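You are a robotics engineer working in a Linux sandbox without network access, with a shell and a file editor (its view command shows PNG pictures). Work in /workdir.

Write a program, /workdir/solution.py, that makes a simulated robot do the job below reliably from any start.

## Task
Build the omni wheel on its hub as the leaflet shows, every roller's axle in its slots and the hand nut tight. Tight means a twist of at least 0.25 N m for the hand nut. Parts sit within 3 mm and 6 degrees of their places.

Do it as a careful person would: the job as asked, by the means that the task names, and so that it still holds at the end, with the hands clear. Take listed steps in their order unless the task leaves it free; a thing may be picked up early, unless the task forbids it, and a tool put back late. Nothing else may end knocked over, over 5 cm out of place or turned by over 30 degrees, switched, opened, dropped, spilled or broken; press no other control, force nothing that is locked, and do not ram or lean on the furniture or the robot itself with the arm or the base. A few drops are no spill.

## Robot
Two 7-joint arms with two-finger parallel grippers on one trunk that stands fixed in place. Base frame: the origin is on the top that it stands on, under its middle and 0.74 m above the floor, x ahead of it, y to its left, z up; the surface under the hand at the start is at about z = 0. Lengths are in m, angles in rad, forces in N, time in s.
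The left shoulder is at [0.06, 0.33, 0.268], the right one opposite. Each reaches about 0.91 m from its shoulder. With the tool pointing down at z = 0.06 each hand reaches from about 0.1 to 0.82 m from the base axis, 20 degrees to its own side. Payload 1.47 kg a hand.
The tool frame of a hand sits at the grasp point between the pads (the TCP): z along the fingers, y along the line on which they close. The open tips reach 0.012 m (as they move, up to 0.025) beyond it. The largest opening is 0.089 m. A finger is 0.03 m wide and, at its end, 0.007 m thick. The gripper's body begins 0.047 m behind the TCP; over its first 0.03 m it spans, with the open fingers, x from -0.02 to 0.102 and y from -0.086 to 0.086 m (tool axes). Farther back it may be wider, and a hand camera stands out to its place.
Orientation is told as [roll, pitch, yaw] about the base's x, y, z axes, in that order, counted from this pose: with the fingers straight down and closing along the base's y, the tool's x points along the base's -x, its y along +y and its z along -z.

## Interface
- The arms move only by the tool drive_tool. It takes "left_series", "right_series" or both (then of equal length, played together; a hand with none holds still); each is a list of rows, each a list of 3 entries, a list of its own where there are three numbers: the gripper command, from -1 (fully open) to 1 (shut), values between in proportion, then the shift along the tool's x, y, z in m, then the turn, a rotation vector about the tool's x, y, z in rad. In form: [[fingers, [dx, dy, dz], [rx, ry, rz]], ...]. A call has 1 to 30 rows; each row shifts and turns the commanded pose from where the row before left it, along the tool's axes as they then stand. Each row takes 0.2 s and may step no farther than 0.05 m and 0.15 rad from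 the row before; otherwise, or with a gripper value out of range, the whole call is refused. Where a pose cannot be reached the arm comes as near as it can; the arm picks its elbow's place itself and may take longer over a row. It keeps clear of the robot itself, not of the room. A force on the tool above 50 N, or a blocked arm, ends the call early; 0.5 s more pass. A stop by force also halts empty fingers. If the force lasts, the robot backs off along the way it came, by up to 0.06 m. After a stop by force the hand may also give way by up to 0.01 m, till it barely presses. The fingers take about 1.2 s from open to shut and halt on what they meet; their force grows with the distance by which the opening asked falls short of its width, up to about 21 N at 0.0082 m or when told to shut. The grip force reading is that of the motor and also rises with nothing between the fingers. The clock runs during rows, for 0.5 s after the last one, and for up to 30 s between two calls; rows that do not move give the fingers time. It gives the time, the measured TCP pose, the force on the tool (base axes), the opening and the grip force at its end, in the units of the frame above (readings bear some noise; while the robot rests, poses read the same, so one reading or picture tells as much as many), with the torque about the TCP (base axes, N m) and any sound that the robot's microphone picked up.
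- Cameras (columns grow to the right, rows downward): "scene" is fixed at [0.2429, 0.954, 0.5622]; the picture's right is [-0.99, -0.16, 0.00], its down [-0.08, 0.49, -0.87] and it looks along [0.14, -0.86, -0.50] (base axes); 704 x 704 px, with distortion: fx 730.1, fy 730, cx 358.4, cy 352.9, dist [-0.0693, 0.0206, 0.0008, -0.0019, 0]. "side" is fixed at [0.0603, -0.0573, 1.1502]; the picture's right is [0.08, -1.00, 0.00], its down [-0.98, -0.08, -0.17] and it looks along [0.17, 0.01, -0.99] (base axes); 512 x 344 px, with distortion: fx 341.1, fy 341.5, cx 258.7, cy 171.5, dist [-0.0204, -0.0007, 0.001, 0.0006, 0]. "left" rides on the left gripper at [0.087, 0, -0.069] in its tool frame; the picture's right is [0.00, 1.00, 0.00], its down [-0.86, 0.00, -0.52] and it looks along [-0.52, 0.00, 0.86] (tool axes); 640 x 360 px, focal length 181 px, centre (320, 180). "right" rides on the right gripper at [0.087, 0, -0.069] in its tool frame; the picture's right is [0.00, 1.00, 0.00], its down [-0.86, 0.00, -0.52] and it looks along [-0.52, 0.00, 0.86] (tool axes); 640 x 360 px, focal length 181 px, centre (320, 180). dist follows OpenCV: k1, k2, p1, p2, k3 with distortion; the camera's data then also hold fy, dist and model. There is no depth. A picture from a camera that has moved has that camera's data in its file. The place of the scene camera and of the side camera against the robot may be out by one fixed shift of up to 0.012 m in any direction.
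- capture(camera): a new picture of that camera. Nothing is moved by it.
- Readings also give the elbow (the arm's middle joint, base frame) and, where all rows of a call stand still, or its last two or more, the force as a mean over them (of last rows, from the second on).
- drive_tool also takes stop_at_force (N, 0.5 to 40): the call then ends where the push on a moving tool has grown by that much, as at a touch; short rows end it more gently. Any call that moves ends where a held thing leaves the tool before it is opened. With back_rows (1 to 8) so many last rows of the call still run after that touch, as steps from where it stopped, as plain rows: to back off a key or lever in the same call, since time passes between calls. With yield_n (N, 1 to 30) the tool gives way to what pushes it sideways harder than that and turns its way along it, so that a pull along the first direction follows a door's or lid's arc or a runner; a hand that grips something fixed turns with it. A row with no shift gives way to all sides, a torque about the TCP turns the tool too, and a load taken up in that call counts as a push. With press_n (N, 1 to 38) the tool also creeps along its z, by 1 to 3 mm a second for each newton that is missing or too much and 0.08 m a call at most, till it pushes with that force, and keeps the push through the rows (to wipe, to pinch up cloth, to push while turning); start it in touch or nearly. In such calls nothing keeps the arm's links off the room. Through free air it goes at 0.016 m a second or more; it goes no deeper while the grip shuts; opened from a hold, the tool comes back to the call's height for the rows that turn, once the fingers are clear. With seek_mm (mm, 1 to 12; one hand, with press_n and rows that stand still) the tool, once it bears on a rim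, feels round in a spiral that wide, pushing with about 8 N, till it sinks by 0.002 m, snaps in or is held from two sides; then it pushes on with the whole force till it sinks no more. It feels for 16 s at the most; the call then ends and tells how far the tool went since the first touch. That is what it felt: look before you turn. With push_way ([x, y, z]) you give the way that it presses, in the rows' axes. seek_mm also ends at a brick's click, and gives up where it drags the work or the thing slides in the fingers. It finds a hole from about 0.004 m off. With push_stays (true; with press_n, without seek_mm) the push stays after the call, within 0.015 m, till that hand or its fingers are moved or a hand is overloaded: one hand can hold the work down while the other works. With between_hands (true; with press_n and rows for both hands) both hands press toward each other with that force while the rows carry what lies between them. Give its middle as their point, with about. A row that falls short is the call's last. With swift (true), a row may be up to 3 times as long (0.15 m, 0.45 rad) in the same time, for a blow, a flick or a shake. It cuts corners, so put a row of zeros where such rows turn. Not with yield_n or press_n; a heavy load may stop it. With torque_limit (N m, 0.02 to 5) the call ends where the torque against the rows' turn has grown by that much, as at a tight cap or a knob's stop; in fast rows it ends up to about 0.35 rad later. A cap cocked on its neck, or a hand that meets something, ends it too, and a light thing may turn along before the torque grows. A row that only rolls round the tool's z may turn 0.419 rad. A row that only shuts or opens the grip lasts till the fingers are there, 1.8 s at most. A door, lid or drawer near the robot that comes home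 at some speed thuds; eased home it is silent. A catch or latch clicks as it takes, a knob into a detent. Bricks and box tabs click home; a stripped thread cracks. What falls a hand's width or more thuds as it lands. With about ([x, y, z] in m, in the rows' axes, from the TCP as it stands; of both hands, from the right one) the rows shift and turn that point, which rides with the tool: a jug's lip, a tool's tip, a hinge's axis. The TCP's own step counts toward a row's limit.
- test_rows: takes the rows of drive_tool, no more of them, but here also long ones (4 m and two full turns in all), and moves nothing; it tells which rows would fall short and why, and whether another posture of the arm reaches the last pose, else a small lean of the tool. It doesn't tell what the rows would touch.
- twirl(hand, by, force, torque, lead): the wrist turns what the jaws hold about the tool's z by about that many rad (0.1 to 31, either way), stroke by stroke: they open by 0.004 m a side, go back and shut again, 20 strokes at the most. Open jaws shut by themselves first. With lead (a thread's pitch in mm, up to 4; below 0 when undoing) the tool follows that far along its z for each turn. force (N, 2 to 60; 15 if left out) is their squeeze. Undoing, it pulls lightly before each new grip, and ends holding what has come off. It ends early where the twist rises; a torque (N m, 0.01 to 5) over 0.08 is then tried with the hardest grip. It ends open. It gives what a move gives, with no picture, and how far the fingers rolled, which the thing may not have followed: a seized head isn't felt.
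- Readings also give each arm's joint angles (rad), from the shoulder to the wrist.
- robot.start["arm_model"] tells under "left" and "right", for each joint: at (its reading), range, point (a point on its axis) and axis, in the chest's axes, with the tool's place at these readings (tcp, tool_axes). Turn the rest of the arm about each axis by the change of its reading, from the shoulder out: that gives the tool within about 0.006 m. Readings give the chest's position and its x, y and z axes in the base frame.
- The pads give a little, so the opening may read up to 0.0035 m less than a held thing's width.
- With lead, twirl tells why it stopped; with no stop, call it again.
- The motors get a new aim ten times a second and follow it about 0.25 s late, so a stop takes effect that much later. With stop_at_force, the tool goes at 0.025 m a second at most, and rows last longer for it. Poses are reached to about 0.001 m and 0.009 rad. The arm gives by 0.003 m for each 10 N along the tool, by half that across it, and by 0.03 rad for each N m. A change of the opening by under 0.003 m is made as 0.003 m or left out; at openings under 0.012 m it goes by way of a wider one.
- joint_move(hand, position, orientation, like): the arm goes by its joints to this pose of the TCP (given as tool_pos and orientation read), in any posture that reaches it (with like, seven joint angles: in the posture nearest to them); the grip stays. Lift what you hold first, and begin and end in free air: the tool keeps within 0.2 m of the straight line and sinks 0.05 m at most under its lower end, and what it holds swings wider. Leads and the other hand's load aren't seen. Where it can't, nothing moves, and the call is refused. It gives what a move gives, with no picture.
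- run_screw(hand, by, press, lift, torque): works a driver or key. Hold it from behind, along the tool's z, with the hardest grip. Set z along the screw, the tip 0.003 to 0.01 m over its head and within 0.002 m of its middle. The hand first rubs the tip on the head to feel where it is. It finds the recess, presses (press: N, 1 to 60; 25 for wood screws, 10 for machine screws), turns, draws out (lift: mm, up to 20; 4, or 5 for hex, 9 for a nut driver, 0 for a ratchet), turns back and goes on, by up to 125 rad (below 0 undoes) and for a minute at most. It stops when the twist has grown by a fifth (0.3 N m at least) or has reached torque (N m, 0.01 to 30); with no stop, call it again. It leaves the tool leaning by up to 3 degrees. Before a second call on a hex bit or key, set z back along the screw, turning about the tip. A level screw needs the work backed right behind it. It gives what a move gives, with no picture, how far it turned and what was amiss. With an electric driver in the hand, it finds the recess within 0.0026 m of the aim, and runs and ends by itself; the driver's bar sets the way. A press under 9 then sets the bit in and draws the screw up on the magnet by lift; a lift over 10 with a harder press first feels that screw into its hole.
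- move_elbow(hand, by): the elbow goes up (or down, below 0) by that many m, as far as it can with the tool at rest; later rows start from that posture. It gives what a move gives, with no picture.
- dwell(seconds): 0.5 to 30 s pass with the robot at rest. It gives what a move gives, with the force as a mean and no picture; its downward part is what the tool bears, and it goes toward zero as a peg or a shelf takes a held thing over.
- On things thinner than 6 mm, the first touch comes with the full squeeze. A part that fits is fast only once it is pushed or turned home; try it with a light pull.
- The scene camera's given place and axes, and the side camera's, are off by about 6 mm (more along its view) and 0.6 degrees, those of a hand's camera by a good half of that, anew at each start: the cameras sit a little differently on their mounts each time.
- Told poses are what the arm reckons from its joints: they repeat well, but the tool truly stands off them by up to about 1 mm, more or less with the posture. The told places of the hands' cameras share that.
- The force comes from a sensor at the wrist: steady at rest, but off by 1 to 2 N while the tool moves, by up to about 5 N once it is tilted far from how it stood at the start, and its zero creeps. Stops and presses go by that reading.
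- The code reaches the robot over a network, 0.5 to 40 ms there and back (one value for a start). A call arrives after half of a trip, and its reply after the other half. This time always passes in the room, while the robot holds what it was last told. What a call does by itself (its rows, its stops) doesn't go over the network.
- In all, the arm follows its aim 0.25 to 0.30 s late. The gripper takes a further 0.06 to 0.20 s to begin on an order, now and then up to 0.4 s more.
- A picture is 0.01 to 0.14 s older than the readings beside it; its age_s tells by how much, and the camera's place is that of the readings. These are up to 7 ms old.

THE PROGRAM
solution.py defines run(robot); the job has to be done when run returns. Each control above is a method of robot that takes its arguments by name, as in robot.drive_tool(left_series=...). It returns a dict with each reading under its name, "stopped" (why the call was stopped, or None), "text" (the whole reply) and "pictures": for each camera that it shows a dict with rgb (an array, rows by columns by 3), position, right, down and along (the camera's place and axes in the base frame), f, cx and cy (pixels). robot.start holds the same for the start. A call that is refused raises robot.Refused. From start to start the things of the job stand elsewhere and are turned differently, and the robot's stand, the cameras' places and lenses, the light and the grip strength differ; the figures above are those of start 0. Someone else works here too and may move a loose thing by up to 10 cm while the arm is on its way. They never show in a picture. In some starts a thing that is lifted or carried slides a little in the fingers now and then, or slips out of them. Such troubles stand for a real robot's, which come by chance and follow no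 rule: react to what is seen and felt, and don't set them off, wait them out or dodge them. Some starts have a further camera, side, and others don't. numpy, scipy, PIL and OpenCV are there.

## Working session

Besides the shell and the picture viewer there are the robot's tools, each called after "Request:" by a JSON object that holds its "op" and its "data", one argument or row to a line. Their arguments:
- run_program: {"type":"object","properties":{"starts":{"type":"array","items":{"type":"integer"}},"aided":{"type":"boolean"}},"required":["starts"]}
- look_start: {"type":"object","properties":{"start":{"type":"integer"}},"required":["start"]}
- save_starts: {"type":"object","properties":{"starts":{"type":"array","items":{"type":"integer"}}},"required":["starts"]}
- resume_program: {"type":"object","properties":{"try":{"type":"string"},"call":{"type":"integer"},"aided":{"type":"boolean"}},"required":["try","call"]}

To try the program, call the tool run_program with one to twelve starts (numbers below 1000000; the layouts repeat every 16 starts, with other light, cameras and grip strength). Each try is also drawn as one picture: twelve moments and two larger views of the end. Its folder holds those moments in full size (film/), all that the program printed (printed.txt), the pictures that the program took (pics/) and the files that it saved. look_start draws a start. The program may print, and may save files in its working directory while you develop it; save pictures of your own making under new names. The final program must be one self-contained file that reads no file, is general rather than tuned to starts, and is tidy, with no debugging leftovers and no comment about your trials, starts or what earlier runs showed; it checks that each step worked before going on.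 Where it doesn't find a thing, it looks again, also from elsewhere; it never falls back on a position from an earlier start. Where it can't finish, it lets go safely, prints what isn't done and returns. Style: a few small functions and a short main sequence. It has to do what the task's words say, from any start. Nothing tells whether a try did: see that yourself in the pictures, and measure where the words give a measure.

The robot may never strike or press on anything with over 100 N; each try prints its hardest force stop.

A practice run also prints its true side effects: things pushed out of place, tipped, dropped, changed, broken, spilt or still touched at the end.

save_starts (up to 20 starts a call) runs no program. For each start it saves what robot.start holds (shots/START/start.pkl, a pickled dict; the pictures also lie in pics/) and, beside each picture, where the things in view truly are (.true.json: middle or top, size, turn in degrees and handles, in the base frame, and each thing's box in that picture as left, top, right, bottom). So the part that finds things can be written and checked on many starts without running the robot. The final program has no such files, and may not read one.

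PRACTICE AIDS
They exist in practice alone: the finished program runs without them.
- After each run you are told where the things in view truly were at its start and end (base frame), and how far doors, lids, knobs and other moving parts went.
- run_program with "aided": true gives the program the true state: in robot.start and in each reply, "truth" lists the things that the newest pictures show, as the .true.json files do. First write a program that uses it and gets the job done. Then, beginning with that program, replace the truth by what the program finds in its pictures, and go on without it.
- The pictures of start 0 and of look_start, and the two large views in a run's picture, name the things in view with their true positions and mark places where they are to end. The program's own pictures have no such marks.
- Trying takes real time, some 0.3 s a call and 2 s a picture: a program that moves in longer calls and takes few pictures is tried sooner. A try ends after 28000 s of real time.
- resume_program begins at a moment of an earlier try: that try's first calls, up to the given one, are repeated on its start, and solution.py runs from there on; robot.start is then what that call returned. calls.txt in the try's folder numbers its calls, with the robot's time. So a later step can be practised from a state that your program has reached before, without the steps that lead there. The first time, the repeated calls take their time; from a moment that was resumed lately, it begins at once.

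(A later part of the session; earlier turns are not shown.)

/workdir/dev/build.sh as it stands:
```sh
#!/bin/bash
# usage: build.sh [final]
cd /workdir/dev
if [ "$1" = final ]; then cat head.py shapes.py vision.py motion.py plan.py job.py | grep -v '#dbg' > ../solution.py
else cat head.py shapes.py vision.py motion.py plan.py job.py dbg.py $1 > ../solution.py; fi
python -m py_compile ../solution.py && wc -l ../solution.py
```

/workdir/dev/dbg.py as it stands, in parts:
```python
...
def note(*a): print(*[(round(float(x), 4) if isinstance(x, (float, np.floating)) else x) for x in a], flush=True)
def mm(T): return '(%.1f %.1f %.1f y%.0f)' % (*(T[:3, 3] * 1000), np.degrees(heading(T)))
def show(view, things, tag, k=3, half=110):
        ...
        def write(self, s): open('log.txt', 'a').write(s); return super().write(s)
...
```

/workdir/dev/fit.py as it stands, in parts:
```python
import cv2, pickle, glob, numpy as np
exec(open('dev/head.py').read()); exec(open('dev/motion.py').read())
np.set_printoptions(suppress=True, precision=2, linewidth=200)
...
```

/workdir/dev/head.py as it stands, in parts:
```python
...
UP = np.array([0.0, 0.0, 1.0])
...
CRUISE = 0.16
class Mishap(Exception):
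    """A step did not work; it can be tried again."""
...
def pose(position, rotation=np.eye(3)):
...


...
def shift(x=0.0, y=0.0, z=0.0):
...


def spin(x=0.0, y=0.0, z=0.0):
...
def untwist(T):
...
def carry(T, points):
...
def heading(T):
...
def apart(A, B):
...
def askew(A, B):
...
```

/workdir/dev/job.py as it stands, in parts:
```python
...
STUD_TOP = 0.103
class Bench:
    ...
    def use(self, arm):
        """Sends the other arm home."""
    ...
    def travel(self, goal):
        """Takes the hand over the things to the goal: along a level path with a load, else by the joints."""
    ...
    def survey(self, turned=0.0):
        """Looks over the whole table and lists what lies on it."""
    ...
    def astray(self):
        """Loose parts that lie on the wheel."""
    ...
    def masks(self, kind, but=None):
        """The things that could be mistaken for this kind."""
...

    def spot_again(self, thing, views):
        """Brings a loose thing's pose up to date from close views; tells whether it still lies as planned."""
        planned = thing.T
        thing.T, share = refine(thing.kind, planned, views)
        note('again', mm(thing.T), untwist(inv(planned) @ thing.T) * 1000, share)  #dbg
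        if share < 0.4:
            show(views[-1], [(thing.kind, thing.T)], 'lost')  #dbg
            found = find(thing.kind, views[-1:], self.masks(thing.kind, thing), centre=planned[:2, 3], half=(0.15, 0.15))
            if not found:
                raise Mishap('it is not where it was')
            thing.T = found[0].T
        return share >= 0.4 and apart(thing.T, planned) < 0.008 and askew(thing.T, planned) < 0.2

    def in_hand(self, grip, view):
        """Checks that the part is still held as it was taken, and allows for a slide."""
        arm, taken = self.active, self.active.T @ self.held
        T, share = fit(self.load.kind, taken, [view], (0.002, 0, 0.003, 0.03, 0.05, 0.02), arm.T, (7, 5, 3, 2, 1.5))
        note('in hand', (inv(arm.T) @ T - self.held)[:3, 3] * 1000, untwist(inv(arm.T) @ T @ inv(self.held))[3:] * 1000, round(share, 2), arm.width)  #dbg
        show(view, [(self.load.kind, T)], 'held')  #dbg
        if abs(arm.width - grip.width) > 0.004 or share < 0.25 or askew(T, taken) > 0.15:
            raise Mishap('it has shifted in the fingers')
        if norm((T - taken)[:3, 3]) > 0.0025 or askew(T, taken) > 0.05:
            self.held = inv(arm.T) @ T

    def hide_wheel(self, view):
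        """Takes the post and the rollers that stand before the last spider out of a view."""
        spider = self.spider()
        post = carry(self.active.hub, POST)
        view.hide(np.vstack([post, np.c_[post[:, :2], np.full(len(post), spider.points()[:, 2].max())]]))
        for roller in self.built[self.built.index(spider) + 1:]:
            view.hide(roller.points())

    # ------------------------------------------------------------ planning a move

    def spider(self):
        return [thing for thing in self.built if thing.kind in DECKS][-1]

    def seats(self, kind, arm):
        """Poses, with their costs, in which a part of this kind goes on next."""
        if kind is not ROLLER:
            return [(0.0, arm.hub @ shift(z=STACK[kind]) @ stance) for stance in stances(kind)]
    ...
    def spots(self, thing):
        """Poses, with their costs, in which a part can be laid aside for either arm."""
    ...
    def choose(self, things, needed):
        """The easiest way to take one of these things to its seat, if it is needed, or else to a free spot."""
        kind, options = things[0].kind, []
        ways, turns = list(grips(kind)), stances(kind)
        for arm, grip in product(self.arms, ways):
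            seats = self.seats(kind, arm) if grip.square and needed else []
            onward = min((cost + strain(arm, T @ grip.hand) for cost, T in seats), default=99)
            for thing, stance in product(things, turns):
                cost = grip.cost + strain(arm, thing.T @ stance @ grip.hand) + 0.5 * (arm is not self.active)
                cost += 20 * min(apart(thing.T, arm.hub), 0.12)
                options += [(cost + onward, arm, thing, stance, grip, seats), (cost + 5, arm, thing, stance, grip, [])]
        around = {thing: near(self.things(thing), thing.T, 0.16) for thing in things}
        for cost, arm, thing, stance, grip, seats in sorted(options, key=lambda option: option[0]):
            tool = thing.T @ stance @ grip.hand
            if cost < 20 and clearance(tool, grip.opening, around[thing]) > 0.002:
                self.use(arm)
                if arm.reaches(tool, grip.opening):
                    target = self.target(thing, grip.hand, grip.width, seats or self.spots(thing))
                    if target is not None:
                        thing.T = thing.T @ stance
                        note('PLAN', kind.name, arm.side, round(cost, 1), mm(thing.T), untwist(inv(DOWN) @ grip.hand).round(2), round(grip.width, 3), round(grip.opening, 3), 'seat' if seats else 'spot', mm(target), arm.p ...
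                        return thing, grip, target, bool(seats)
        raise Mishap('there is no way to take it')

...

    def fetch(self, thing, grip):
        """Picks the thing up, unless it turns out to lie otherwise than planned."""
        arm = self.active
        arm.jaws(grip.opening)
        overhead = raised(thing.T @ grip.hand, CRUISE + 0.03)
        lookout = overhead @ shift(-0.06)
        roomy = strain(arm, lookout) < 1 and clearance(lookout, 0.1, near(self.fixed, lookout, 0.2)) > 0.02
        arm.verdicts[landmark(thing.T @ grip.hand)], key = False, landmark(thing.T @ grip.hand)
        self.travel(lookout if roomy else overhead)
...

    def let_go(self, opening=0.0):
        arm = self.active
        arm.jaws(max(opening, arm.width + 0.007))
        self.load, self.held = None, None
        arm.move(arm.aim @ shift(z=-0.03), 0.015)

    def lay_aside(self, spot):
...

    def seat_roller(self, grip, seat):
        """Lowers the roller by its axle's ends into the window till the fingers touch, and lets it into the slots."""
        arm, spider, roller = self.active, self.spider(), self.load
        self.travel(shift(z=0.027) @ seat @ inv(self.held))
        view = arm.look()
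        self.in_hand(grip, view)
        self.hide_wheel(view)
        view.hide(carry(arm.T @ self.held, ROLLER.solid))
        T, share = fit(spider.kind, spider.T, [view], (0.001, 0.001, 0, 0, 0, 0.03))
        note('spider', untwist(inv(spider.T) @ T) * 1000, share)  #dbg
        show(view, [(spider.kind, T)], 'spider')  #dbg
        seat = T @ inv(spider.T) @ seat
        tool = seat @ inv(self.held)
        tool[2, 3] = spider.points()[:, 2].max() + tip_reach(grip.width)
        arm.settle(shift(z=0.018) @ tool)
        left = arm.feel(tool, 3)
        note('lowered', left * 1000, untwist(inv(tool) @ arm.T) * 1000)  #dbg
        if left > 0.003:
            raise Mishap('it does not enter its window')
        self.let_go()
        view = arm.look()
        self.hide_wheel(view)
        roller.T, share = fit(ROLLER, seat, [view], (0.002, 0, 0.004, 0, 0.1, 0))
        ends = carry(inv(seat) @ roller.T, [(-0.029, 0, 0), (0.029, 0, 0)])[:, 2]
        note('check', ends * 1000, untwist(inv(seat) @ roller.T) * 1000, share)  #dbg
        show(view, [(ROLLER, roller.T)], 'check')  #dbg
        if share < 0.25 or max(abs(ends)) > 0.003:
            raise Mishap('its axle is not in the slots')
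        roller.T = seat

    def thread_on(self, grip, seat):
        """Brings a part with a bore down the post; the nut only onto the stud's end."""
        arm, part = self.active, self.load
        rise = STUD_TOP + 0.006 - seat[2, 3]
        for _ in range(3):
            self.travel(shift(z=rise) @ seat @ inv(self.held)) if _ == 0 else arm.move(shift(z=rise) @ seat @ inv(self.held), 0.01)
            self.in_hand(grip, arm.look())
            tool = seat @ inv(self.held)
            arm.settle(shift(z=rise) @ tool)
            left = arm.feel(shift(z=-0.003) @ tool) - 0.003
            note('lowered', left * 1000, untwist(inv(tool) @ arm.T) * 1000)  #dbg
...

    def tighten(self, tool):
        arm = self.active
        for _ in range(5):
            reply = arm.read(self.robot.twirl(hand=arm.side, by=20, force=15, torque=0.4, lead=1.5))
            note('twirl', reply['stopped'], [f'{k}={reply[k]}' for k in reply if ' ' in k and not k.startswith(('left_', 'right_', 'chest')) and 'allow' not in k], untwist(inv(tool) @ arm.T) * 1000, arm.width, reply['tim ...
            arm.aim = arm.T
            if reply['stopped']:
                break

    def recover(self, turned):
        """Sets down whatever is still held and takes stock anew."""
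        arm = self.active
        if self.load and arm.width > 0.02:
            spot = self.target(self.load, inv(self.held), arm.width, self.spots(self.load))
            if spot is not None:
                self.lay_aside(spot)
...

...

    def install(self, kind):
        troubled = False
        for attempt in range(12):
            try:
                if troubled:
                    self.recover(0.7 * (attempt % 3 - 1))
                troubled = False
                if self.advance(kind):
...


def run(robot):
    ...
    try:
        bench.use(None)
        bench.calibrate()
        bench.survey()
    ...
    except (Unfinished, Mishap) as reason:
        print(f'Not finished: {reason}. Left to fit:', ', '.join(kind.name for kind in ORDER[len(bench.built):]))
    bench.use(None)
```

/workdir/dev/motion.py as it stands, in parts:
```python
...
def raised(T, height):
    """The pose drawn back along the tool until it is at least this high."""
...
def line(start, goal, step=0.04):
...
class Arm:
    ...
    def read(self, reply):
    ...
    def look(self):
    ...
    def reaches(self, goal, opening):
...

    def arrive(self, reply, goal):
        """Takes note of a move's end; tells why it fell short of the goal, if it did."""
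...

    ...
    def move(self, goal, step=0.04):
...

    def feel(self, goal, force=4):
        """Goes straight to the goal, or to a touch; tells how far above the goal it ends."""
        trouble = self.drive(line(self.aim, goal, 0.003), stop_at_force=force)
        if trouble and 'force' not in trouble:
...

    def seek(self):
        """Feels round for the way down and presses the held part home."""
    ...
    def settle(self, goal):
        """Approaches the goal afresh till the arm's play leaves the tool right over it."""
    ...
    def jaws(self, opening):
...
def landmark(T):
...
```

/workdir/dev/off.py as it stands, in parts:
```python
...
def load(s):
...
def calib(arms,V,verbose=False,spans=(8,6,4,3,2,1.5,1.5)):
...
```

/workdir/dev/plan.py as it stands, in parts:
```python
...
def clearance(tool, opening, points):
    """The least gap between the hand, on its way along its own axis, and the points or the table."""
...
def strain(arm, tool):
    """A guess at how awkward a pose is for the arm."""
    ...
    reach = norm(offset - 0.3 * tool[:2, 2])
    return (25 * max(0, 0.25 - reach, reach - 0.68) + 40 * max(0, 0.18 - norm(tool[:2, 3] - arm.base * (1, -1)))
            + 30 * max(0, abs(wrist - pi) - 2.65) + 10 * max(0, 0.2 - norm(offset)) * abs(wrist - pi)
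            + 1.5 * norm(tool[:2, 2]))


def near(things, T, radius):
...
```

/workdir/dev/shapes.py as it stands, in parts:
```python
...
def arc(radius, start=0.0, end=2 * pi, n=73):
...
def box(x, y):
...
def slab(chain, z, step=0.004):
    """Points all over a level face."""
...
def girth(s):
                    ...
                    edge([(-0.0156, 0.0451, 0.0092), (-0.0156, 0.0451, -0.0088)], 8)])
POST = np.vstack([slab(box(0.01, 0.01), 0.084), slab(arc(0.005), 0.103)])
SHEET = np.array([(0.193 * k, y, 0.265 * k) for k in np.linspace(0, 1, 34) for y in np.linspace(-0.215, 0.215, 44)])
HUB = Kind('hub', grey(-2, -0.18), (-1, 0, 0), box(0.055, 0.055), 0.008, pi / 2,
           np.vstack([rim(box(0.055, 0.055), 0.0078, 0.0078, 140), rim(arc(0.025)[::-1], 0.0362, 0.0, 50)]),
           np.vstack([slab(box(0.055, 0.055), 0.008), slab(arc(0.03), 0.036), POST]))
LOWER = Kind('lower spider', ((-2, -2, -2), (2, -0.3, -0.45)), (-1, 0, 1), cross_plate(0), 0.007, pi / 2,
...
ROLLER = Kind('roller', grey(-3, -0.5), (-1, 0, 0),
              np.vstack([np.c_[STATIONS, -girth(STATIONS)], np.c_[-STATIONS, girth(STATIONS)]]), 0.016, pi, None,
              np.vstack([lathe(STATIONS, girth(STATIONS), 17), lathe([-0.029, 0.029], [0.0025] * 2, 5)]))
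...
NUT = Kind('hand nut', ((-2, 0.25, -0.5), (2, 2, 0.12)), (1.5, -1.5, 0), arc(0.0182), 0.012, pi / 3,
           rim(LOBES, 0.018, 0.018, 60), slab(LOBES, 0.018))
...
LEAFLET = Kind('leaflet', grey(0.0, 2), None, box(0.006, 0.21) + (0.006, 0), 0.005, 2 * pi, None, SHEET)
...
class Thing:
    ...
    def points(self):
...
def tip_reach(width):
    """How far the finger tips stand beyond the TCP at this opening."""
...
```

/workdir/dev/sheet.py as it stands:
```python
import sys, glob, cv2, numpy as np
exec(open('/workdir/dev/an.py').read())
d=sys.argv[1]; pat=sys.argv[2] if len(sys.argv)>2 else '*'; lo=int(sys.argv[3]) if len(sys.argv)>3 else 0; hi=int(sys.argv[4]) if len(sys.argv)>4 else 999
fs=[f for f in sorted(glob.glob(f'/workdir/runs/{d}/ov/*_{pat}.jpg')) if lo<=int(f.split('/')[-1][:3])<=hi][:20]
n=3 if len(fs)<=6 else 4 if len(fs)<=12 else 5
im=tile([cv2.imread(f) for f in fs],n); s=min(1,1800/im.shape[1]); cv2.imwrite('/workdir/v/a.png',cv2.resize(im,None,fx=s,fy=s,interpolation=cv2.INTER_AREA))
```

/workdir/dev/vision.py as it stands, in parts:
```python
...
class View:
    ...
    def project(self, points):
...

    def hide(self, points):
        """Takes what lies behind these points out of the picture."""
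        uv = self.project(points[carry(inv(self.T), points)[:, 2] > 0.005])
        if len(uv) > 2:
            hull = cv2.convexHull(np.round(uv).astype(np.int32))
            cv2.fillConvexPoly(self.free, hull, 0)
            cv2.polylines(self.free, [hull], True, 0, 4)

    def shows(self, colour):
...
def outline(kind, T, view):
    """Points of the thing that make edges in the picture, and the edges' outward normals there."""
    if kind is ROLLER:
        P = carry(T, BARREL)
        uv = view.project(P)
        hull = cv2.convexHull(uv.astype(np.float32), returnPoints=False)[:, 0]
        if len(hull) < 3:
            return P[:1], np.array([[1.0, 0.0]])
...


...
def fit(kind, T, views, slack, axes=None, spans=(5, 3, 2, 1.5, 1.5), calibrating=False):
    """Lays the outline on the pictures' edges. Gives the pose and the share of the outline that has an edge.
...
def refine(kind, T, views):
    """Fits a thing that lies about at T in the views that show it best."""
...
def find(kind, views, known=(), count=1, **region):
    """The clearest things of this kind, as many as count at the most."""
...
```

```bash
cd /workdir && cp -r dev dev_bak3 && python - <<'EOF'
import re
def sub(f, a, b, n=1):
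    s = open(f).read(); assert s.count(a) >= 1, (f, a); open(f, 'w').write(s.replace(a, b) if n == 0 else s.replace(a, b, n))
sub('dev/vision.py', '''    def hide(self, points):
        """Takes what lies behind these points out of the picture."""
        uv = self.project(points[carry(inv(self.T), points)[:, 2] > 0.005])
        if len(uv) > 2:
            hull = cv2.convexHull(np.round(uv).astype(np.int32))
            cv2.fillConvexPoly(self.free, hull, 0)
            cv2.polylines(self.free, [hull], True, 0, 4)
''', '''    def hide(self, points, sparing=None):
        """Takes what these points cover out of the picture, unless they cover the place to be spared."""
        uv = self.project(points[carry(inv(self.T), points)[:, 2] > 0.005])
        if len(uv) > 2:
            hull = cv2.convexHull(np.round(uv).astype(np.int32))
            if sparing is None or cv2.pointPolygonTest(hull, tuple(self.project(sparing)), True) < -3:
                cv2.fillConvexPoly(self.free, hull, 0)
                cv2.polylines(self.free, [hull], True, 0, 4)
''')
sub('dev/vision.py', '''    if kind is ROLLER:
        return fit(kind, T, views, (0.006, 0.006, 0.005, 0, 0.15, 0.3))
    level, free = (fit(kind, T, views, (0.006, 0.006, z, 20 * z, 20 * z, 0.3)) for z in (0, 0.005))
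    return free if free[1] > level[1] + 0.15 else level
''', '''    roll, margin = (0.0, 0.05) if kind is ROLLER else (0.1, 0.15)
    slid, lifted = (fit(kind, T, views, (0.006, 0.006, *freedom, 0.3), spin(z=heading(T)))
                    for freedom in ((0, 0, 0), (0.005, roll, 0.12)))
    return lifted if lifted[1] > slid[1] + margin else slid
''')
sub('dev/shapes.py', "POST = np.vstack(", "PLATE = slab(box(0.055, 0.055), 0.008)\nPOST = np.vstack(")
sub('dev/shapes.py', "np.vstack([slab(box(0.055, 0.055), 0.008), slab(arc(0.03), 0.036), POST]))", "np.vstack([PLATE, slab(arc(0.03), 0.036), POST]))")
sub('dev/plan.py', "max(0, 0.18 - norm(", "max(0, 0.2 - norm(")
EOF
cat > /tmp/t1.py <<'EOF'
exec(open('/workdir/dev/off.py').read())
import sys
for s in range(16,32):
    arms,V,tr=load(s); calib(arms,V)
    hub=Thing(HUB,arms['left'].hub); sv=[v for v in V if v.tag=='survey']
    known=[hub]+find(LEAFLET,sv,[hub])
    R=find(ROLLER,sv,known,8)
    T=[t for t in tr if 'roller' in t['name']]
    out=[]
    for r in R:
        t=min(T,key=lambda t:norm(np.array(t['centre'][:2])-r.T[:2,3]))
        e=(r.T[:3,3]-t['centre'])*1000
        out.append('%.0f:%.0f,%.1f,t%.0f'%(t['centre'][2]*1000,e[2],norm(e[:2]),np.degrees(np.arcsin(r.T[2,0]))))
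    print(s,len(R),' '.join(out))
EOF
time python /tmp/t1.py
```

```text
16 8 14:1,1.0,t-0 14:1,0.5,t0 14:1,1.0,t0 14:1,0.9,t0 14:1,0.6,t0 14:1,0.7,t-0 14:1,0.6,t0 14:1,0.7,t0
17 8 14:0,0.8,t0 14:0,1.0,t0 14:0,0.4,t0 14:0,0.4,t0 14:1,1.1,t0 16:-0,0.4,t-11 14:0,0.8,t0 18:1,0.5,t-0
18 8 14:0,1.8,t0 14:1,1.1,t-0 14:1,1.0,t-0 14:0,1.1,t-0 14:0,0.8,t0 14:2,0.7,t-2 14:1,0.4,t-0 18:0,0.7,t1
19 8 14:1,1.3,t-0 14:0,1.0,t0 14:1,2.3,t-0 14:1,1.9,t-0 14:1,1.6,t-0 14:1,1.6,t-0 14:0,1.1,t-0 14:1,1.7,t1
20 8 14:1,1.4,t0 14:0,0.4,t0 14:1,2.2,t0 14:0,1.0,t0 14:0,0.3,t0 14:2,1.6,t-1 16:-0,0.8,t-11 22:1,1.6,t0
21 8 14:1,1.1,t-0 14:0,0.8,t-0 14:1,0.6,t-0 14:1,1.1,t0 14:1,0.4,t-0 15:-0,0.7,t0 14:0,1.3,t0 18:1,0.9,t-1
22 8 14:0,0.6,t-0 14:1,0.1,t0 14:1,0.4,t0 14:1,0.2,t0 14:1,0.7,t0 15:1,0.9,t5 14:1,1.0,t-0 18:1,0.3,t1
23 8 14:0,1.5,t0 14:-1,1.1,t0 14:0,1.0,t-0 14:0,1.5,t0 14:0,1.1,t0 14:1,1.0,t0 14:1,1.7,t0 17:-0,0.9,t20
24 8 14:0,0.5,t0 14:1,1.2,t-1 14:1,0.5,t-2 14:0,0.1,t0 14:0,0.8,t-0 14:0,0.2,t-0 14:1,0.8,t0 15:-0,1.1,t12
25 8 14:1,1.3,t-0 14:1,1.3,t0 14:2,0.4,t-1 14:2,1.0,t-2 14:1,0.6,t0 14:2,0.6,t2 14:3,1.4,t-1 14:1,1.2,t0
26 8 14:0,0.9,t-0 14:0,0.5,t0 14:1,0.7,t-0 14:0,0.6,t-0 14:0,0.5,t-0 14:0,1.0,t0 14:1,0.5,t0 14:-1,0.5,t1
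27 8 14:1,0.4,t-0 15:1,1.3,t-0 14:0,0.7,t0 14:1,1.5,t0 14:1,1.0,t0 14:1,0.3,t-0 14:1,1.4,t-0 14:1,0.4,t0
28 8 14:-0,0.6,t0 14:0,1.7,t-0 14:1,1.8,t-0 14:-1,0.9,t-0 14:0,1.7,t-0 14:0,1.7,t0 14:1,1.2,t-0 14:1,1.2,t-0
29 8 14:0,0.6,t-0 14:1,0.2,t-0 14:1,1.4,t-0 14:1,1.2,t0 14:1,1.2,t0 14:2,0.8,t2 15:-1,1.3,t0 18:2,0.3,t2
30 8 14:1,0.5,t-0 14:1,0.4,t0 14:1,0.2,t-0 14:1,0.7,t-0 14:2,0.5,t-1 14:2,0.3,t-0 15:1,0.1,t-2 18:1,0.2,t0
31 8 14:1,2.5,t0 14:1,1.3,t9 18:2,1.6,t2 14:1,1.1,t0 14:3,1.2,t5 14:1,1.0,t0 14:1,1.4,t-0 14:0,2.1,t-0
real	0m51.426s
user	0m50.479s
sys	0m1.030s
```

```bash
cd /workdir && python - <<'EOF'
s = open('dev/job.py').read()
def rep(a, b):
    global s
    assert s.count(a) == 1, a
    s = s.replace(a, b)
def between(a, b, new):
    global s
    i, j = s.index(a), s.index(b)
    s = s[:i] + new + s[j:]

between('    def spot_again(', '    def hide_wheel(', '''    def spot_again(self, thing, views):
        """Adds a close view and brings a loose thing's pose up to date; tells whether it still lies as planned."""
        planned, view = thing.T, self.active.look()
        for points in [carry(self.active.hub, PLATE)] + [other.points() for other in self.loose + self.built]:
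            view.hide(points, sparing=planned[:3, 3])
        views.append(view)
        thing.T, share = refine(thing.kind, planned, views)
        note('again', mm(thing.T), untwist(inv(planned) @ thing.T) * 1000, share)  #dbg
        show(view, [(thing.kind, thing.T)], 'again' if share >= 0.4 else 'lost')  #dbg
        if share < 0.4:
            found = find(thing.kind, [view], self.masks(thing.kind, thing), centre=planned[:2, 3], half=(0.15, 0.15))
            if not found:
                raise Mishap('it is not where it was')
            thing.T = found[0].T
        return share >= 0.4 and apart(thing.T, planned) < 0.008 and askew(thing.T, planned) < 0.2

    def in_hand(self, grip):
        """Checks that the part is still held as it was taken, and allows for a slide."""
        arm, taken, view = self.active, self.active.T @ self.held, self.active.look()
        T, share = fit(self.load.kind, taken, [view], (0.002, 0, 0.003, 0.03, 0.05, 0.02), arm.T, (7, 5, 3, 2, 1.5))
        note('in hand', (inv(arm.T) @ T - self.held)[:3, 3] * 1000, untwist(inv(arm.T) @ T @ inv(self.held))[3:] * 1000, round(share, 2), arm.width)  #dbg
        show(view, [(self.load.kind, T)], 'held')  #dbg
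        if abs(arm.width - grip.width) > 0.004 or share < 0.2 or askew(T, taken) > 0.15:
            raise Mishap('it has shifted in the fingers')
        if norm((T - taken)[:3, 3]) > 0.0025 or askew(T, taken) > 0.05:
            self.held = inv(arm.T) @ T

''')
between('    def hide_wheel(', '    # ------------------------------------------------------------ planning', '''    def sight_spider(self, T):
        """Where the last spider, thought to be at T, sits in its play on the post."""
        spider, view, post = self.spider(), self.active.look(), carry(self.active.hub, POST)
        view.hide(np.vstack([post, np.c_[post[:, :2], np.full(len(post), spider.points()[:, 2].max())]]))
        view.hide(carry(self.active.T @ self.held, ROLLER.solid))
        for roller in self.built[self.built.index(spider) + 1:]:
            view.hide(roller.points())
        seen, share = fit(spider.kind, T, [view], (0.001, 0.001, 0, 0, 0, 0.03))
        note('spider', untwist(inv(spider.T) @ seen) * 1000, share)  #dbg
        show(view, [(spider.kind, seen)], 'spider')  #dbg
        return seen if share > 0.3 else T

''')
rep('''            if cost < 20 and clearance(tool, grip.opening, around[thing]) > 0.002:
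''', '''            if cost < 20 and all(clearance(tool, gap, around[thing]) > 0.002 for gap in (grip.opening, grip.width)):
''')
between('    def fetch(', '    def let_go(', '''    def approach(self, thing, grip):
        """Brings the open hand over the thing, looking twice; tells whether it still lies as planned."""
        arm, views = self.active, []
        arm.jaws(grip.opening)
        overhead = raised(thing.T @ grip.hand, CRUISE + 0.03)
        lookout = overhead @ shift(-0.06)
        roomy = strain(arm, lookout) < 1 and clearance(lookout, 0.1, near(self.fixed, lookout, 0.2)) > 0.02
        self.travel(lookout if roomy and arm.reaches(lookout, grip.opening) else overhead)
        trusted = thing in self.astray()
        if not (trusted or self.spot_again(thing, views)):
            return False
        self.travel(thing.T @ grip.hand @ shift(z=-0.04))
        return trusted or self.spot_again(thing, views)

    def take(self, thing, grip):
        arm, tool = self.active, thing.T @ grip.hand
        arm.settle(tool @ shift(z=-0.03))
        if arm.feel(tool, 5) > 0.002:
            raise Mishap('the fingers met something')
        self.load, self.held = thing, inv(arm.T) @ thing.T
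        self.held[1, 3] = inv(grip.hand)[1, 3]
        arm.jaws(0.0)
        note('grasp', grip.width, arm.width, mm(arm.T), (arm.T - tool)[:3, 3] * 1000)  #dbg
        if arm.width < 0.02 or grip.square and abs(arm.width - grip.width) > 0.004:
            self.let_go(grip.opening)
            self.loose.remove(thing)
            raise Mishap('the fingers missed it')
        arm.move(shift(z=0.03) @ arm.aim, 0.015)

''')
between('    def seat_roller(', '    def tighten(', '''    def seat_roller(self, grip, seat):
        """Lowers the roller by its axle's ends into the window till the fingers touch, and lets it into the slots."""
        arm, spider, roller = self.active, self.spider(), self.load
        window, sighted = inv(spider.T) @ seat, spider.T
        self.travel(raised(seat @ inv(self.held), CRUISE + 0.02))
        self.in_hand(grip)
        for _ in range(3):
            arm.move(shift(z=0.027) @ sighted @ window @ inv(self.held))
            sighted = self.sight_spider(sighted)
            tool = sighted @ window @ inv(self.held)
            tool[2, 3] = spider.points()[:, 2].max() + tip_reach(grip.width)
            arm.settle(shift(z=0.018) @ tool)
            left = arm.feel(tool, 3)
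            note('lowered', left * 1000, untwist(inv(tool) @ arm.T) * 1000)  #dbg
            if left < 0.002:
                break
        else:
            raise Mishap('it does not enter its window')
        roller.T = sighted @ window
        self.let_go()
        show(arm.look(), [(ROLLER, roller.T)], 'check')  #dbg
        excess = self.probe(roller.T @ shift(z=girth(0)))
        note('check', excess * 1000, arm.reply['time'])  #dbg
        if excess < -0.0035:
            self.loose.remove(roller)
        if not -0.0035 < excess < 0.002:
            roller.T = shift(z=excess) @ roller.T
            raise Mishap('its axle is not in the slots')

    def probe(self, place):
        """Touches a place with the shut fingers; tells how much higher it is than it should be."""
        arm = self.active
        arm.jaws(0.0)
        tool = pose(place[:3, 3] + UP * tip_reach(0.0), arm.aim[:3, :3])
        arm.move(shift(z=0.008) @ tool)
        excess = arm.feel(shift(z=-0.005) @ tool, 2.5, 0.0015) - 0.005
        arm.move(shift(z=0.02) @ tool)
        return excess

    def thread_on(self, grip, seat):
        """Brings a part with a bore down the post; the nut only onto the stud's end."""
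        arm, part = self.active, self.load
        above = shift(z=STUD_TOP + 0.006 - seat[2, 3]) @ seat
        self.travel(above @ inv(self.held))
        for _ in range(3):
            self.in_hand(grip)
            tool = seat @ inv(self.held)
            arm.settle(above @ inv(self.held))
            left = arm.feel(shift(z=-0.003) @ tool) - 0.003
            note('lowered', left * 1000, untwist(inv(tool) @ arm.T) * 1000)  #dbg
            if part.kind is NUT:
                self.tighten(tool)
                break
            if left > 0.0015:
                arm.seek()
                note('sought', untwist(inv(tool) @ arm.T) * 1000)  #dbg
            if arm.T[2, 3] - tool[2, 3] < 0.0025:
                break
            arm.move(above @ inv(self.held), 0.01)
        else:
            raise Mishap('it does not go down the post')
        part.T = seat
        self.let_go()
        show(arm.look(), [(part.kind, seat)], 'check')  #dbg

''')
between('    def recover(', '    def install(', '''    def unload(self):
        """Sets down whatever is still held."""
        arm = self.active
        if self.load:
            arm.jaws(0.0)
            spot = self.target(self.load, inv(self.held), arm.width, self.spots(self.load)) if arm.width > 0.02 else None
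            self.let_go() if spot is None else self.lay_aside(spot)

    def advance(self, kind):
        """Makes one move toward fitting a part of this kind; tells whether the part is on."""
        things = self.astray() or [thing for thing in self.loose if thing.kind is kind]
        if not things:
            raise Mishap('it was not found')
        thing, grip, target, final = self.choose(things, things[0].kind is kind)
        planned = thing.T @ grip.hand
        try:
            if not self.approach(thing, grip):
                return False
            self.take(thing, grip)
        except Mishap:
            self.active.shun(planned)
            raise
        if not final:
            self.lay_aside(target)
            return False
        (self.seat_roller if kind is ROLLER else self.thread_on)(grip, target)
        self.loose.remove(thing)
        self.built.append(thing)
        return True

''')
rep('''        for attempt in range(12):
            try:
                if troubled:
                    self.recover(0.7 * (attempt % 3 - 1))
''', '''        for attempt in range(14):
            try:
                if troubled:
                    self.unload()
                    self.survey(0.7 * (attempt % 3 - 1))
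''')
rep('''    bench.use(None)
''' if False else '''ORDER[len(bench.built):]))
    bench.use(None)''', '''ORDER[len(bench.built):]))
    try:
        bench.unload()
        bench.use(None)
    except Mishap as mishap:
        print(f'The hands could not be drawn back: {mishap}')''')
open('dev/job.py', 'w').write(s)

s = open('dev/motion.py').read()
rep('''    def feel(self, goal, force=4):''', '''    def feel(self, goal, force=4, step=0.003):''')
rep('line(self.aim, goal, 0.003), stop_at_force', 'line(self.aim, goal, step), stop_at_force')
rep('''    def arrive(''', '''    def shun(self, goal):
        self.verdicts[landmark(goal)] = False

    def arrive(''')
open('dev/motion.py', 'w').write(s)
EOF
dev/build.sh
```

```text
1030 ../solution.py
```

Request:
{"op": "run_program", "data": {
  "starts": [0,10]
}}

```text
start 0: the program ran to its end; ended at 1186 s after 1029 calls; force stops 0; side effects: none; picture: runs/018_start0/film.png
truly, at the start (base frame, m): lower spider middle [0.248, 0.155, 0.005], turned -129.0 degrees; double spider middle [0.493, 0.187, 0.013], turned -102.0 degrees; top spider middle [0.447, 0.426, 0.008], turned 20.0 degrees; wheel roller middle [0.368, -0.371, 0.014], turned 8.0 degrees; wheel roller middle [0.56, -0.302, 0.014], turned -79.0 degrees; wheel roller middle [0.156, -0.087, 0.014], turned -47.0 degrees; wheel roller middle [0.22, 0.012, 0.014], turned -13.0 degrees; wheel roller middle [0.267, -0.105, 0.014], turned 104.0 degrees; wheel roller middle [0.496, -0.132, 0.014], turned 104.0 degrees; wheel roller middle [0.129, -0.211, 0.014], turned -94.0 degrees; wheel roller middle [0.484, -0.055, 0.014], turned -101.0 degrees; thick washer middle [0.442, 0.036, 0.005], turned 97.0 degrees; hand nut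 middle [0.573, -0.225, 0.009], turned 71.0 degrees; wheel leaflet middle [0.687, 0.069, 0.133], turned -91.0 degrees; wheel hub middle [0.295, 0.0, 0.062], turned -90.0 degrees
truly, at the end (base frame, m): lower spider middle [0.297, 0.0, 0.044], turned -180.0 degrees; double spider middle [0.493, 0.187, 0.013], turned -102.0 degrees; top spider middle [0.447, 0.426, 0.008], turned 20.0 degrees; wheel roller middle [0.368, -0.371, 0.014], turned 8.0 degrees; wheel roller middle [0.184, -0.033, 0.015], turned -13.0 degrees; wheel roller middle [0.321, 0.122, 0.014], turned -91.0 degrees; wheel roller middle [0.344, 0.0, 0.037], turned -180.0 degrees; wheel roller middle [0.161, 0.022, 0.014], turned 89.0 degrees; wheel roller middle [0.22, -0.12, 0.014], turned -30.0 degrees; wheel roller middle [0.129, -0.211, 0.014], turned -94.0 degrees; wheel roller middle [0.419, -0.041, 0.014], turned 91.0 degrees; thick washer middle [0.442, 0.036, 0.005], turned 97.0 degrees; hand nut middle [0.573, -0.225, 0.009], turned 71.0 degrees; tennis ball middle [0.27, 0.31, 0.037], turned 88.0 degrees; small green dish middle [0.27, 0.31, 0.01], turned -92.0 degrees
roller: its axle is not in the slots
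roller: it does not enter its window
roller: it does not enter its window
roller: it does not enter its window
roller: it does not enter its window
roller: it does not enter its window
roller: it does not enter its window
roller: it does not enter its window
roller: stopped in row 11 (right hand): the held thing left the tool; the commanded pose is now the measured one
roller: it does not enter its window
roller: it does not enter its window
roller: it does not enter its window
roller: it does not enter its window
roller: it does not enter its window
Not finished: the roller could not be fitted. Left to fit: roller, roller, roller, roller, double spider, roller, roller, roller, roller, top spider,

start 10: the program ran to its end; ended at 1254 s after 1085 calls; force stops 0; side effects: none; picture: runs/018_start10/film.png
truly, at the start (base frame, m): lower spider middle [0.192, 0.171, 0.005], turned -100.0 degrees; double spider middle [0.443, 0.123, 0.013], turned -103.0 degrees; top spider middle [0.412, 0.411, 0.008], turned 161.0 degrees; wheel roller middle [0.231, -0.056, 0.014], turned 99.0 degrees; wheel roller middle [0.17, 0.012, 0.014], turned -58.0 degrees; wheel roller middle [0.408, -0.4, 0.014], turned -82.0 degrees; wheel roller middle [0.314, -0.353, 0.014], turned -150.0 degrees; wheel roller middle [0.218, -0.128, 0.014], turned 77.0 degrees; wheel roller middle [0.444, 0.0, 0.014], turned -92.0 degrees; wheel roller middle [0.544, -0.181, 0.014], turned 153.0 degrees; wheel roller middle [0.145, -0.193, 0.014], turned 29.0 degrees; thick washer middle [0.314, 0.131, 0.005], turned -84.0 degrees; hand nut middle [0.52, -0.017, 0.009], turned 36.0 degrees; wheel hub middle [0.295, 0.05, 0.062], turned -90.0 degrees; wheel leaflet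 middle [0.696, 0.049, 0.133], turned -89.0 degrees
truly, at the end (base frame, m): lower spider middle [0.297, 0.05, 0.045], turned 90.0 degrees; double spider middle [0.443, 0.123, 0.013], turned -103.0 degrees; top spider middle [0.412, 0.411, 0.008], turned 161.0 degrees; wheel roller middle [0.344, 0.05, 0.037], turned -179.0 degrees; wheel roller middle [0.16, 0.021, 0.014], turned 88.0 degrees; wheel roller middle [0.408, -0.4, 0.014], turned -82.0 degrees; wheel roller middle [0.314, -0.353, 0.014], turned -150.0 degrees; wheel roller middle [0.218, -0.128, 0.014], turned 77.0 degrees; wheel roller middle [0.421, 0.001, 0.015], turned 88.0 degrees; wheel roller middle [0.544, -0.181, 0.014], turned 153.0 degrees; wheel roller middle [0.145, -0.193, 0.014], turned 29.0 degrees; thick washer middle [0.314, 0.131, 0.005], turned -84.0 degrees; hand nut middle [0.52, -0.017, 0.009], turned 36.0 degrees; tennis ball middle [0.225, 0.404, 0.037], turned 58.0 degrees; small green dish middle [0.225, 0.404, 0.01], turned -122.0 degrees
roller: its axle is not in the slots
roller: it does not enter its window
roller: it does not enter its window
roller: it does not enter its window
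roller: it does not enter its window
roller: it does not enter its window
roller: it does not enter its window
roller: it does not enter its window
roller: it does not enter its window
roller: it does not enter its window
roller: it does not enter its window
roller: it does not enter its window
roller: it does not enter its window
roller: it does not enter its window
Not finished: the roller could not be fitted. Left to fit: roller, roller, roller, roller, double spider, roller, roller, roller, roller, top spider,
```

```bash
cd /workdir && dev/lg 018_start0 1 34 150; echo; dev/lg 018_start10 8 22 150; grep -n -B6 -A8 'left the tool' runs/018_start0/log.txt | cut -c1-200 | head -40; python dev/sheet.py 018_start0 '*' 4 14
```

```text
calib left (294.3 -0.1 0.0 y0) [-0.47 3.28 -1.23 -6.58 -6.01 -3.21] 0.8695
calib right (295.3 0.1 0.0 y-0) [0.97 1.17 3.43 -3.89 -6.62 -5.93] 0.8551
PLAN lower spider left 2.4 (246.6 153.6 0.0 y51) [0. 0. -0.02 0. 0. 0. ] 0.058 0.072 seat (294.3 -0.1 36.2 y0) [0.26 -0.76 0.02 1.65 0. 0. -0. ] [0.4 
again (246.5 153.5 0.0 y51) [-0.22 -0.02 -0. 0. 0. -1.6 ] 0.8798
again (246.8 154.3 0.0 y51) [0.83 0.33 -0. 0. 0. 6.98] 0.825
grasp 0.058 0.058 (247.0 154.5 23.8 y-129) [0.22 0.19 0.74]
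in hand [-0.8 0. 4.67] [-0.48 21.91 12.01] 0.68 0.058
lowered 45.8476 [-0.9 0.15 -45.84 -0.63 2.93 -0.96]
sought [-0.21 1.18 0.16 12.92 -3.97 22.04]
PLAN roller left 1.7 (220.0 11.2 14.5 y-103) [0. 0. -0.02 0. 0. -1.57] 0.058 0.072 seat (341.4 0.2 42.2 y90) [0.36 -1.11 0.03 0.89 -0.03 -0.15 0. ] [0
again (219.4 12.2 14.5 y-102) [-0.84 -0.77 0.12 0. 1.59 10.51] 1.0
again (219.8 12.6 14.5 y-102) [-0.43 0.27 -0.04 0. -0.41 -2.72] 0.9075
grasp 0.058 0.058 (217.0 13.6 29.9 y168) [-0.51 0.56 0.01]
in hand [0.89 -0. -1.03] [-15.71 -2.87 -14.16] 0.95 0.058
spider [-0.73 1.13 -0. -0. -0. 5.73] 0.7138
lowered -0.0615 [-0.78 -0.3 0.06 4.57 3. 0.17]
check -3.8 183.8
roller: its axle is not in the slots
PLAN roller right 2.2 (267.2 -105.1 14.5 y14) [0. 0. -0.02 0. 0. -1.57] 0.058 0.072 seat (341.4 0.2 42.2 y90) [0.31 0.83 0.03 5.29 0. -0. 0. ] [0.43 0
again (267.4 -104.9 14.5 y14) [0.32 0.16 0. -0. 0. -2.39] 1.0
again (267.2 -104.9 14.5 y14) [-0.18 -0.01 0. -0. 0. 0.4 ] 0.9523
grasp 0.058 0.058 (267.3 -105.1 30.2 y-76) [0.05 -0.17 0.14]
in hand [0.37 -0. -0. ] [0.6 4.19 -7.11] 0.96 0.058
spider [-0.73 -0.37 0. 0. 0. -102.11] 0.354
lowered 15.6385 [0.13 -0.17 -15.64 -2.01 -0.99 -3.74]
spider [-1.91 0.55 0. -0. 0. -163.09] 0.2668
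lowered 15.4385 [0.12 -0.27 -15.44 -1.99 -1.02 5.26]
spider [-1.58 0.28 0. -0. 0. -155.97] 0.2467
lowered 15.4385 [-0.31 0.48 -15.44 2.01 7. -3.73]
roller: it does not enter its window
PLAN roller left 2.4 (160.3 19.6 16.0 y60) [0. 0. -0.02 0. 0. -1.57] 0.058 0.072 seat (341.4 0.2 42.2 y90) [0.33 -1.26 0.03 3.88 -0. 0. 0. ] [0.43 -0.
again (159.3 19.8 16.0 y60) [-0.3 0.98 -0. -0. -0. 3.87] 1.0
again (160.0 20.5 16.0 y60) [0.97 -0.24 0. -0. -0. 3.74] 0.8393
grasp 0.058 0.058 (159.9 20.3 31.9 y-30) [-0.06 -0.26 0.38]

lowered 46.3003 [-0.77 0.79 -46.3 -3.01 4.99 2.43]
stopped stopped in row 2 (right hand): it sank and bears again, or is held from two sides; the commanded pose is now t (295.9 50.3 58.9 y-180) [-0.1, 
sought [-1.26 0.55 -0. 4.99 3. 2.4 ]
PLAN roller right 2.4 (229.9 -55.9 14.5 y9) [0. 0. -0.02 0. 0. -1.57] 0.058 0.072 seat (341.8 49.9 42.2 y90) [0.32 1.02 0.03 5.58 0. -0. 0. ] [0.47 0.
again (230.8 -55.5 14.5 y9) [0.93 0.18 0. -0. 0. 6.5 ] 1.0
again (230.7 -55.5 14.5 y9) [-0.09 0.11 0. -0. 0. 0.8 ] 0.9726
grasp 0.058 0.058 (230.7 -55.2 29.6 y-81) [-0.03 0.26 -0.46]
in hand [1.74 -0. -1.4 ] [-45.45 -15.91 -28.88] 0.92 0.058
spider [-1.01 0.2 0. -0. 0. 4.45] 0.7538
lowered 0.4385 [0.14 0.23 -0.45 -1.71 0.8 2.43]
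check -3.6 169.2
roller: its axle is not in the slots
PLAN roller left 2.4 (168.4 12.1 14.5 y32) [0. 0. -0.02 0. 0. -1.57] 0.058 0.072 seat (341.8 49.9 42.2 y90) [0.34 -1.24 0.03 3.38 0. -0. 0. ] [0.4 -0.
again (169.3 12.6 14.5 y33) [0.95 -0.1 0. -0. 0. 2.9 ] 1.0
again (169.3 12.7 14.5 y33) [0.08 0.08 0. 0. 0. 0.8 ] 0.8882
196-stopped stopped in row 3 (right hand): the force on the tool changed by as much as was asked; the commanded pose now l (341.5 0.1 81.8 y0) [-0.2, 0.3, 0.4] 0.058
197-lowered 15.0385 [  0.42   0.   -15.04  -2.01   0.     2.68]
198-spider [-0.52  0.48  0.   -0.    0.   -6.95] 0.2684
199-stopped stopped in row 4 (right hand): the force on the tool changed by as much as was asked; the commanded pose now l (340.4 -0.1 82.0 y1) [0.0, 0.5, 0.6] 0.058
200-lowered 15.2385 [ -0.68   0.2  -15.24   7.01  -2.03  -6.31]
201-roller: it does not enter its window
202:stopped stopped in row 11 (right hand): the held thing left the tool; the commanded pose is now the measured one (159.2 -60.5 93.4 y-30) [0.2, -0.7, -0.6] 0.0
203:roller: stopped in row 11 (right hand): the held thing left the tool; the commanded pose is now the measured one
204-find double spider [(0.68, '(491.2 186.3 -0.0 y78)'), (0.09, '(472.5 159.3 -0.0 y31)')]
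205-find top spider [(0.66, '(447.0 424.9 -0.0 y21)'), (0.08, '(423.7 448.5 0.0 y66)')]
206-find roller [(0.81, '(420.7 -40.8 14.5 y0)'), (0.77, '(495.8 -132.1 14.5 y13)'), (0.75, '(322.5 118.6 16.6 y179)'), (0.75, '(161.6 21.1 17.2 y-1)'), (0.74, '(129.5 -210.1 14.5 y176)'), (0.73, '(18
207-find hand nut [(0.4, '(572.1 -224.6 -0.0 y15)')]
208-find washer [(0.79, '(441.4 35.4 -0.0 y-0)'), (0.24, '(502.0 239.7 -0.0 y6)')]
209-PLAN roller left 2.4 (420.7 -40.8 14.5 y0) [ 0.    0.   -0.02  0.    0.   -1.57] 0.058 0.072 seat (341.4 0.2 42.2 y90) [ 0.52 -0.8   0.03  2.37  0.    0.   -0.  ] [ 0.43 -0.86  0.06  4.01 -0.    0
210-again (420.5 -40.3 14.5 y0) [-0.27  0.52  0.   -0.    0.    1.94] 1.0
211-again (420.3 -40.4 16.4 y0) [-0.14 -0.15  1.88 -0.    5.63  3.46] 0.9919
```

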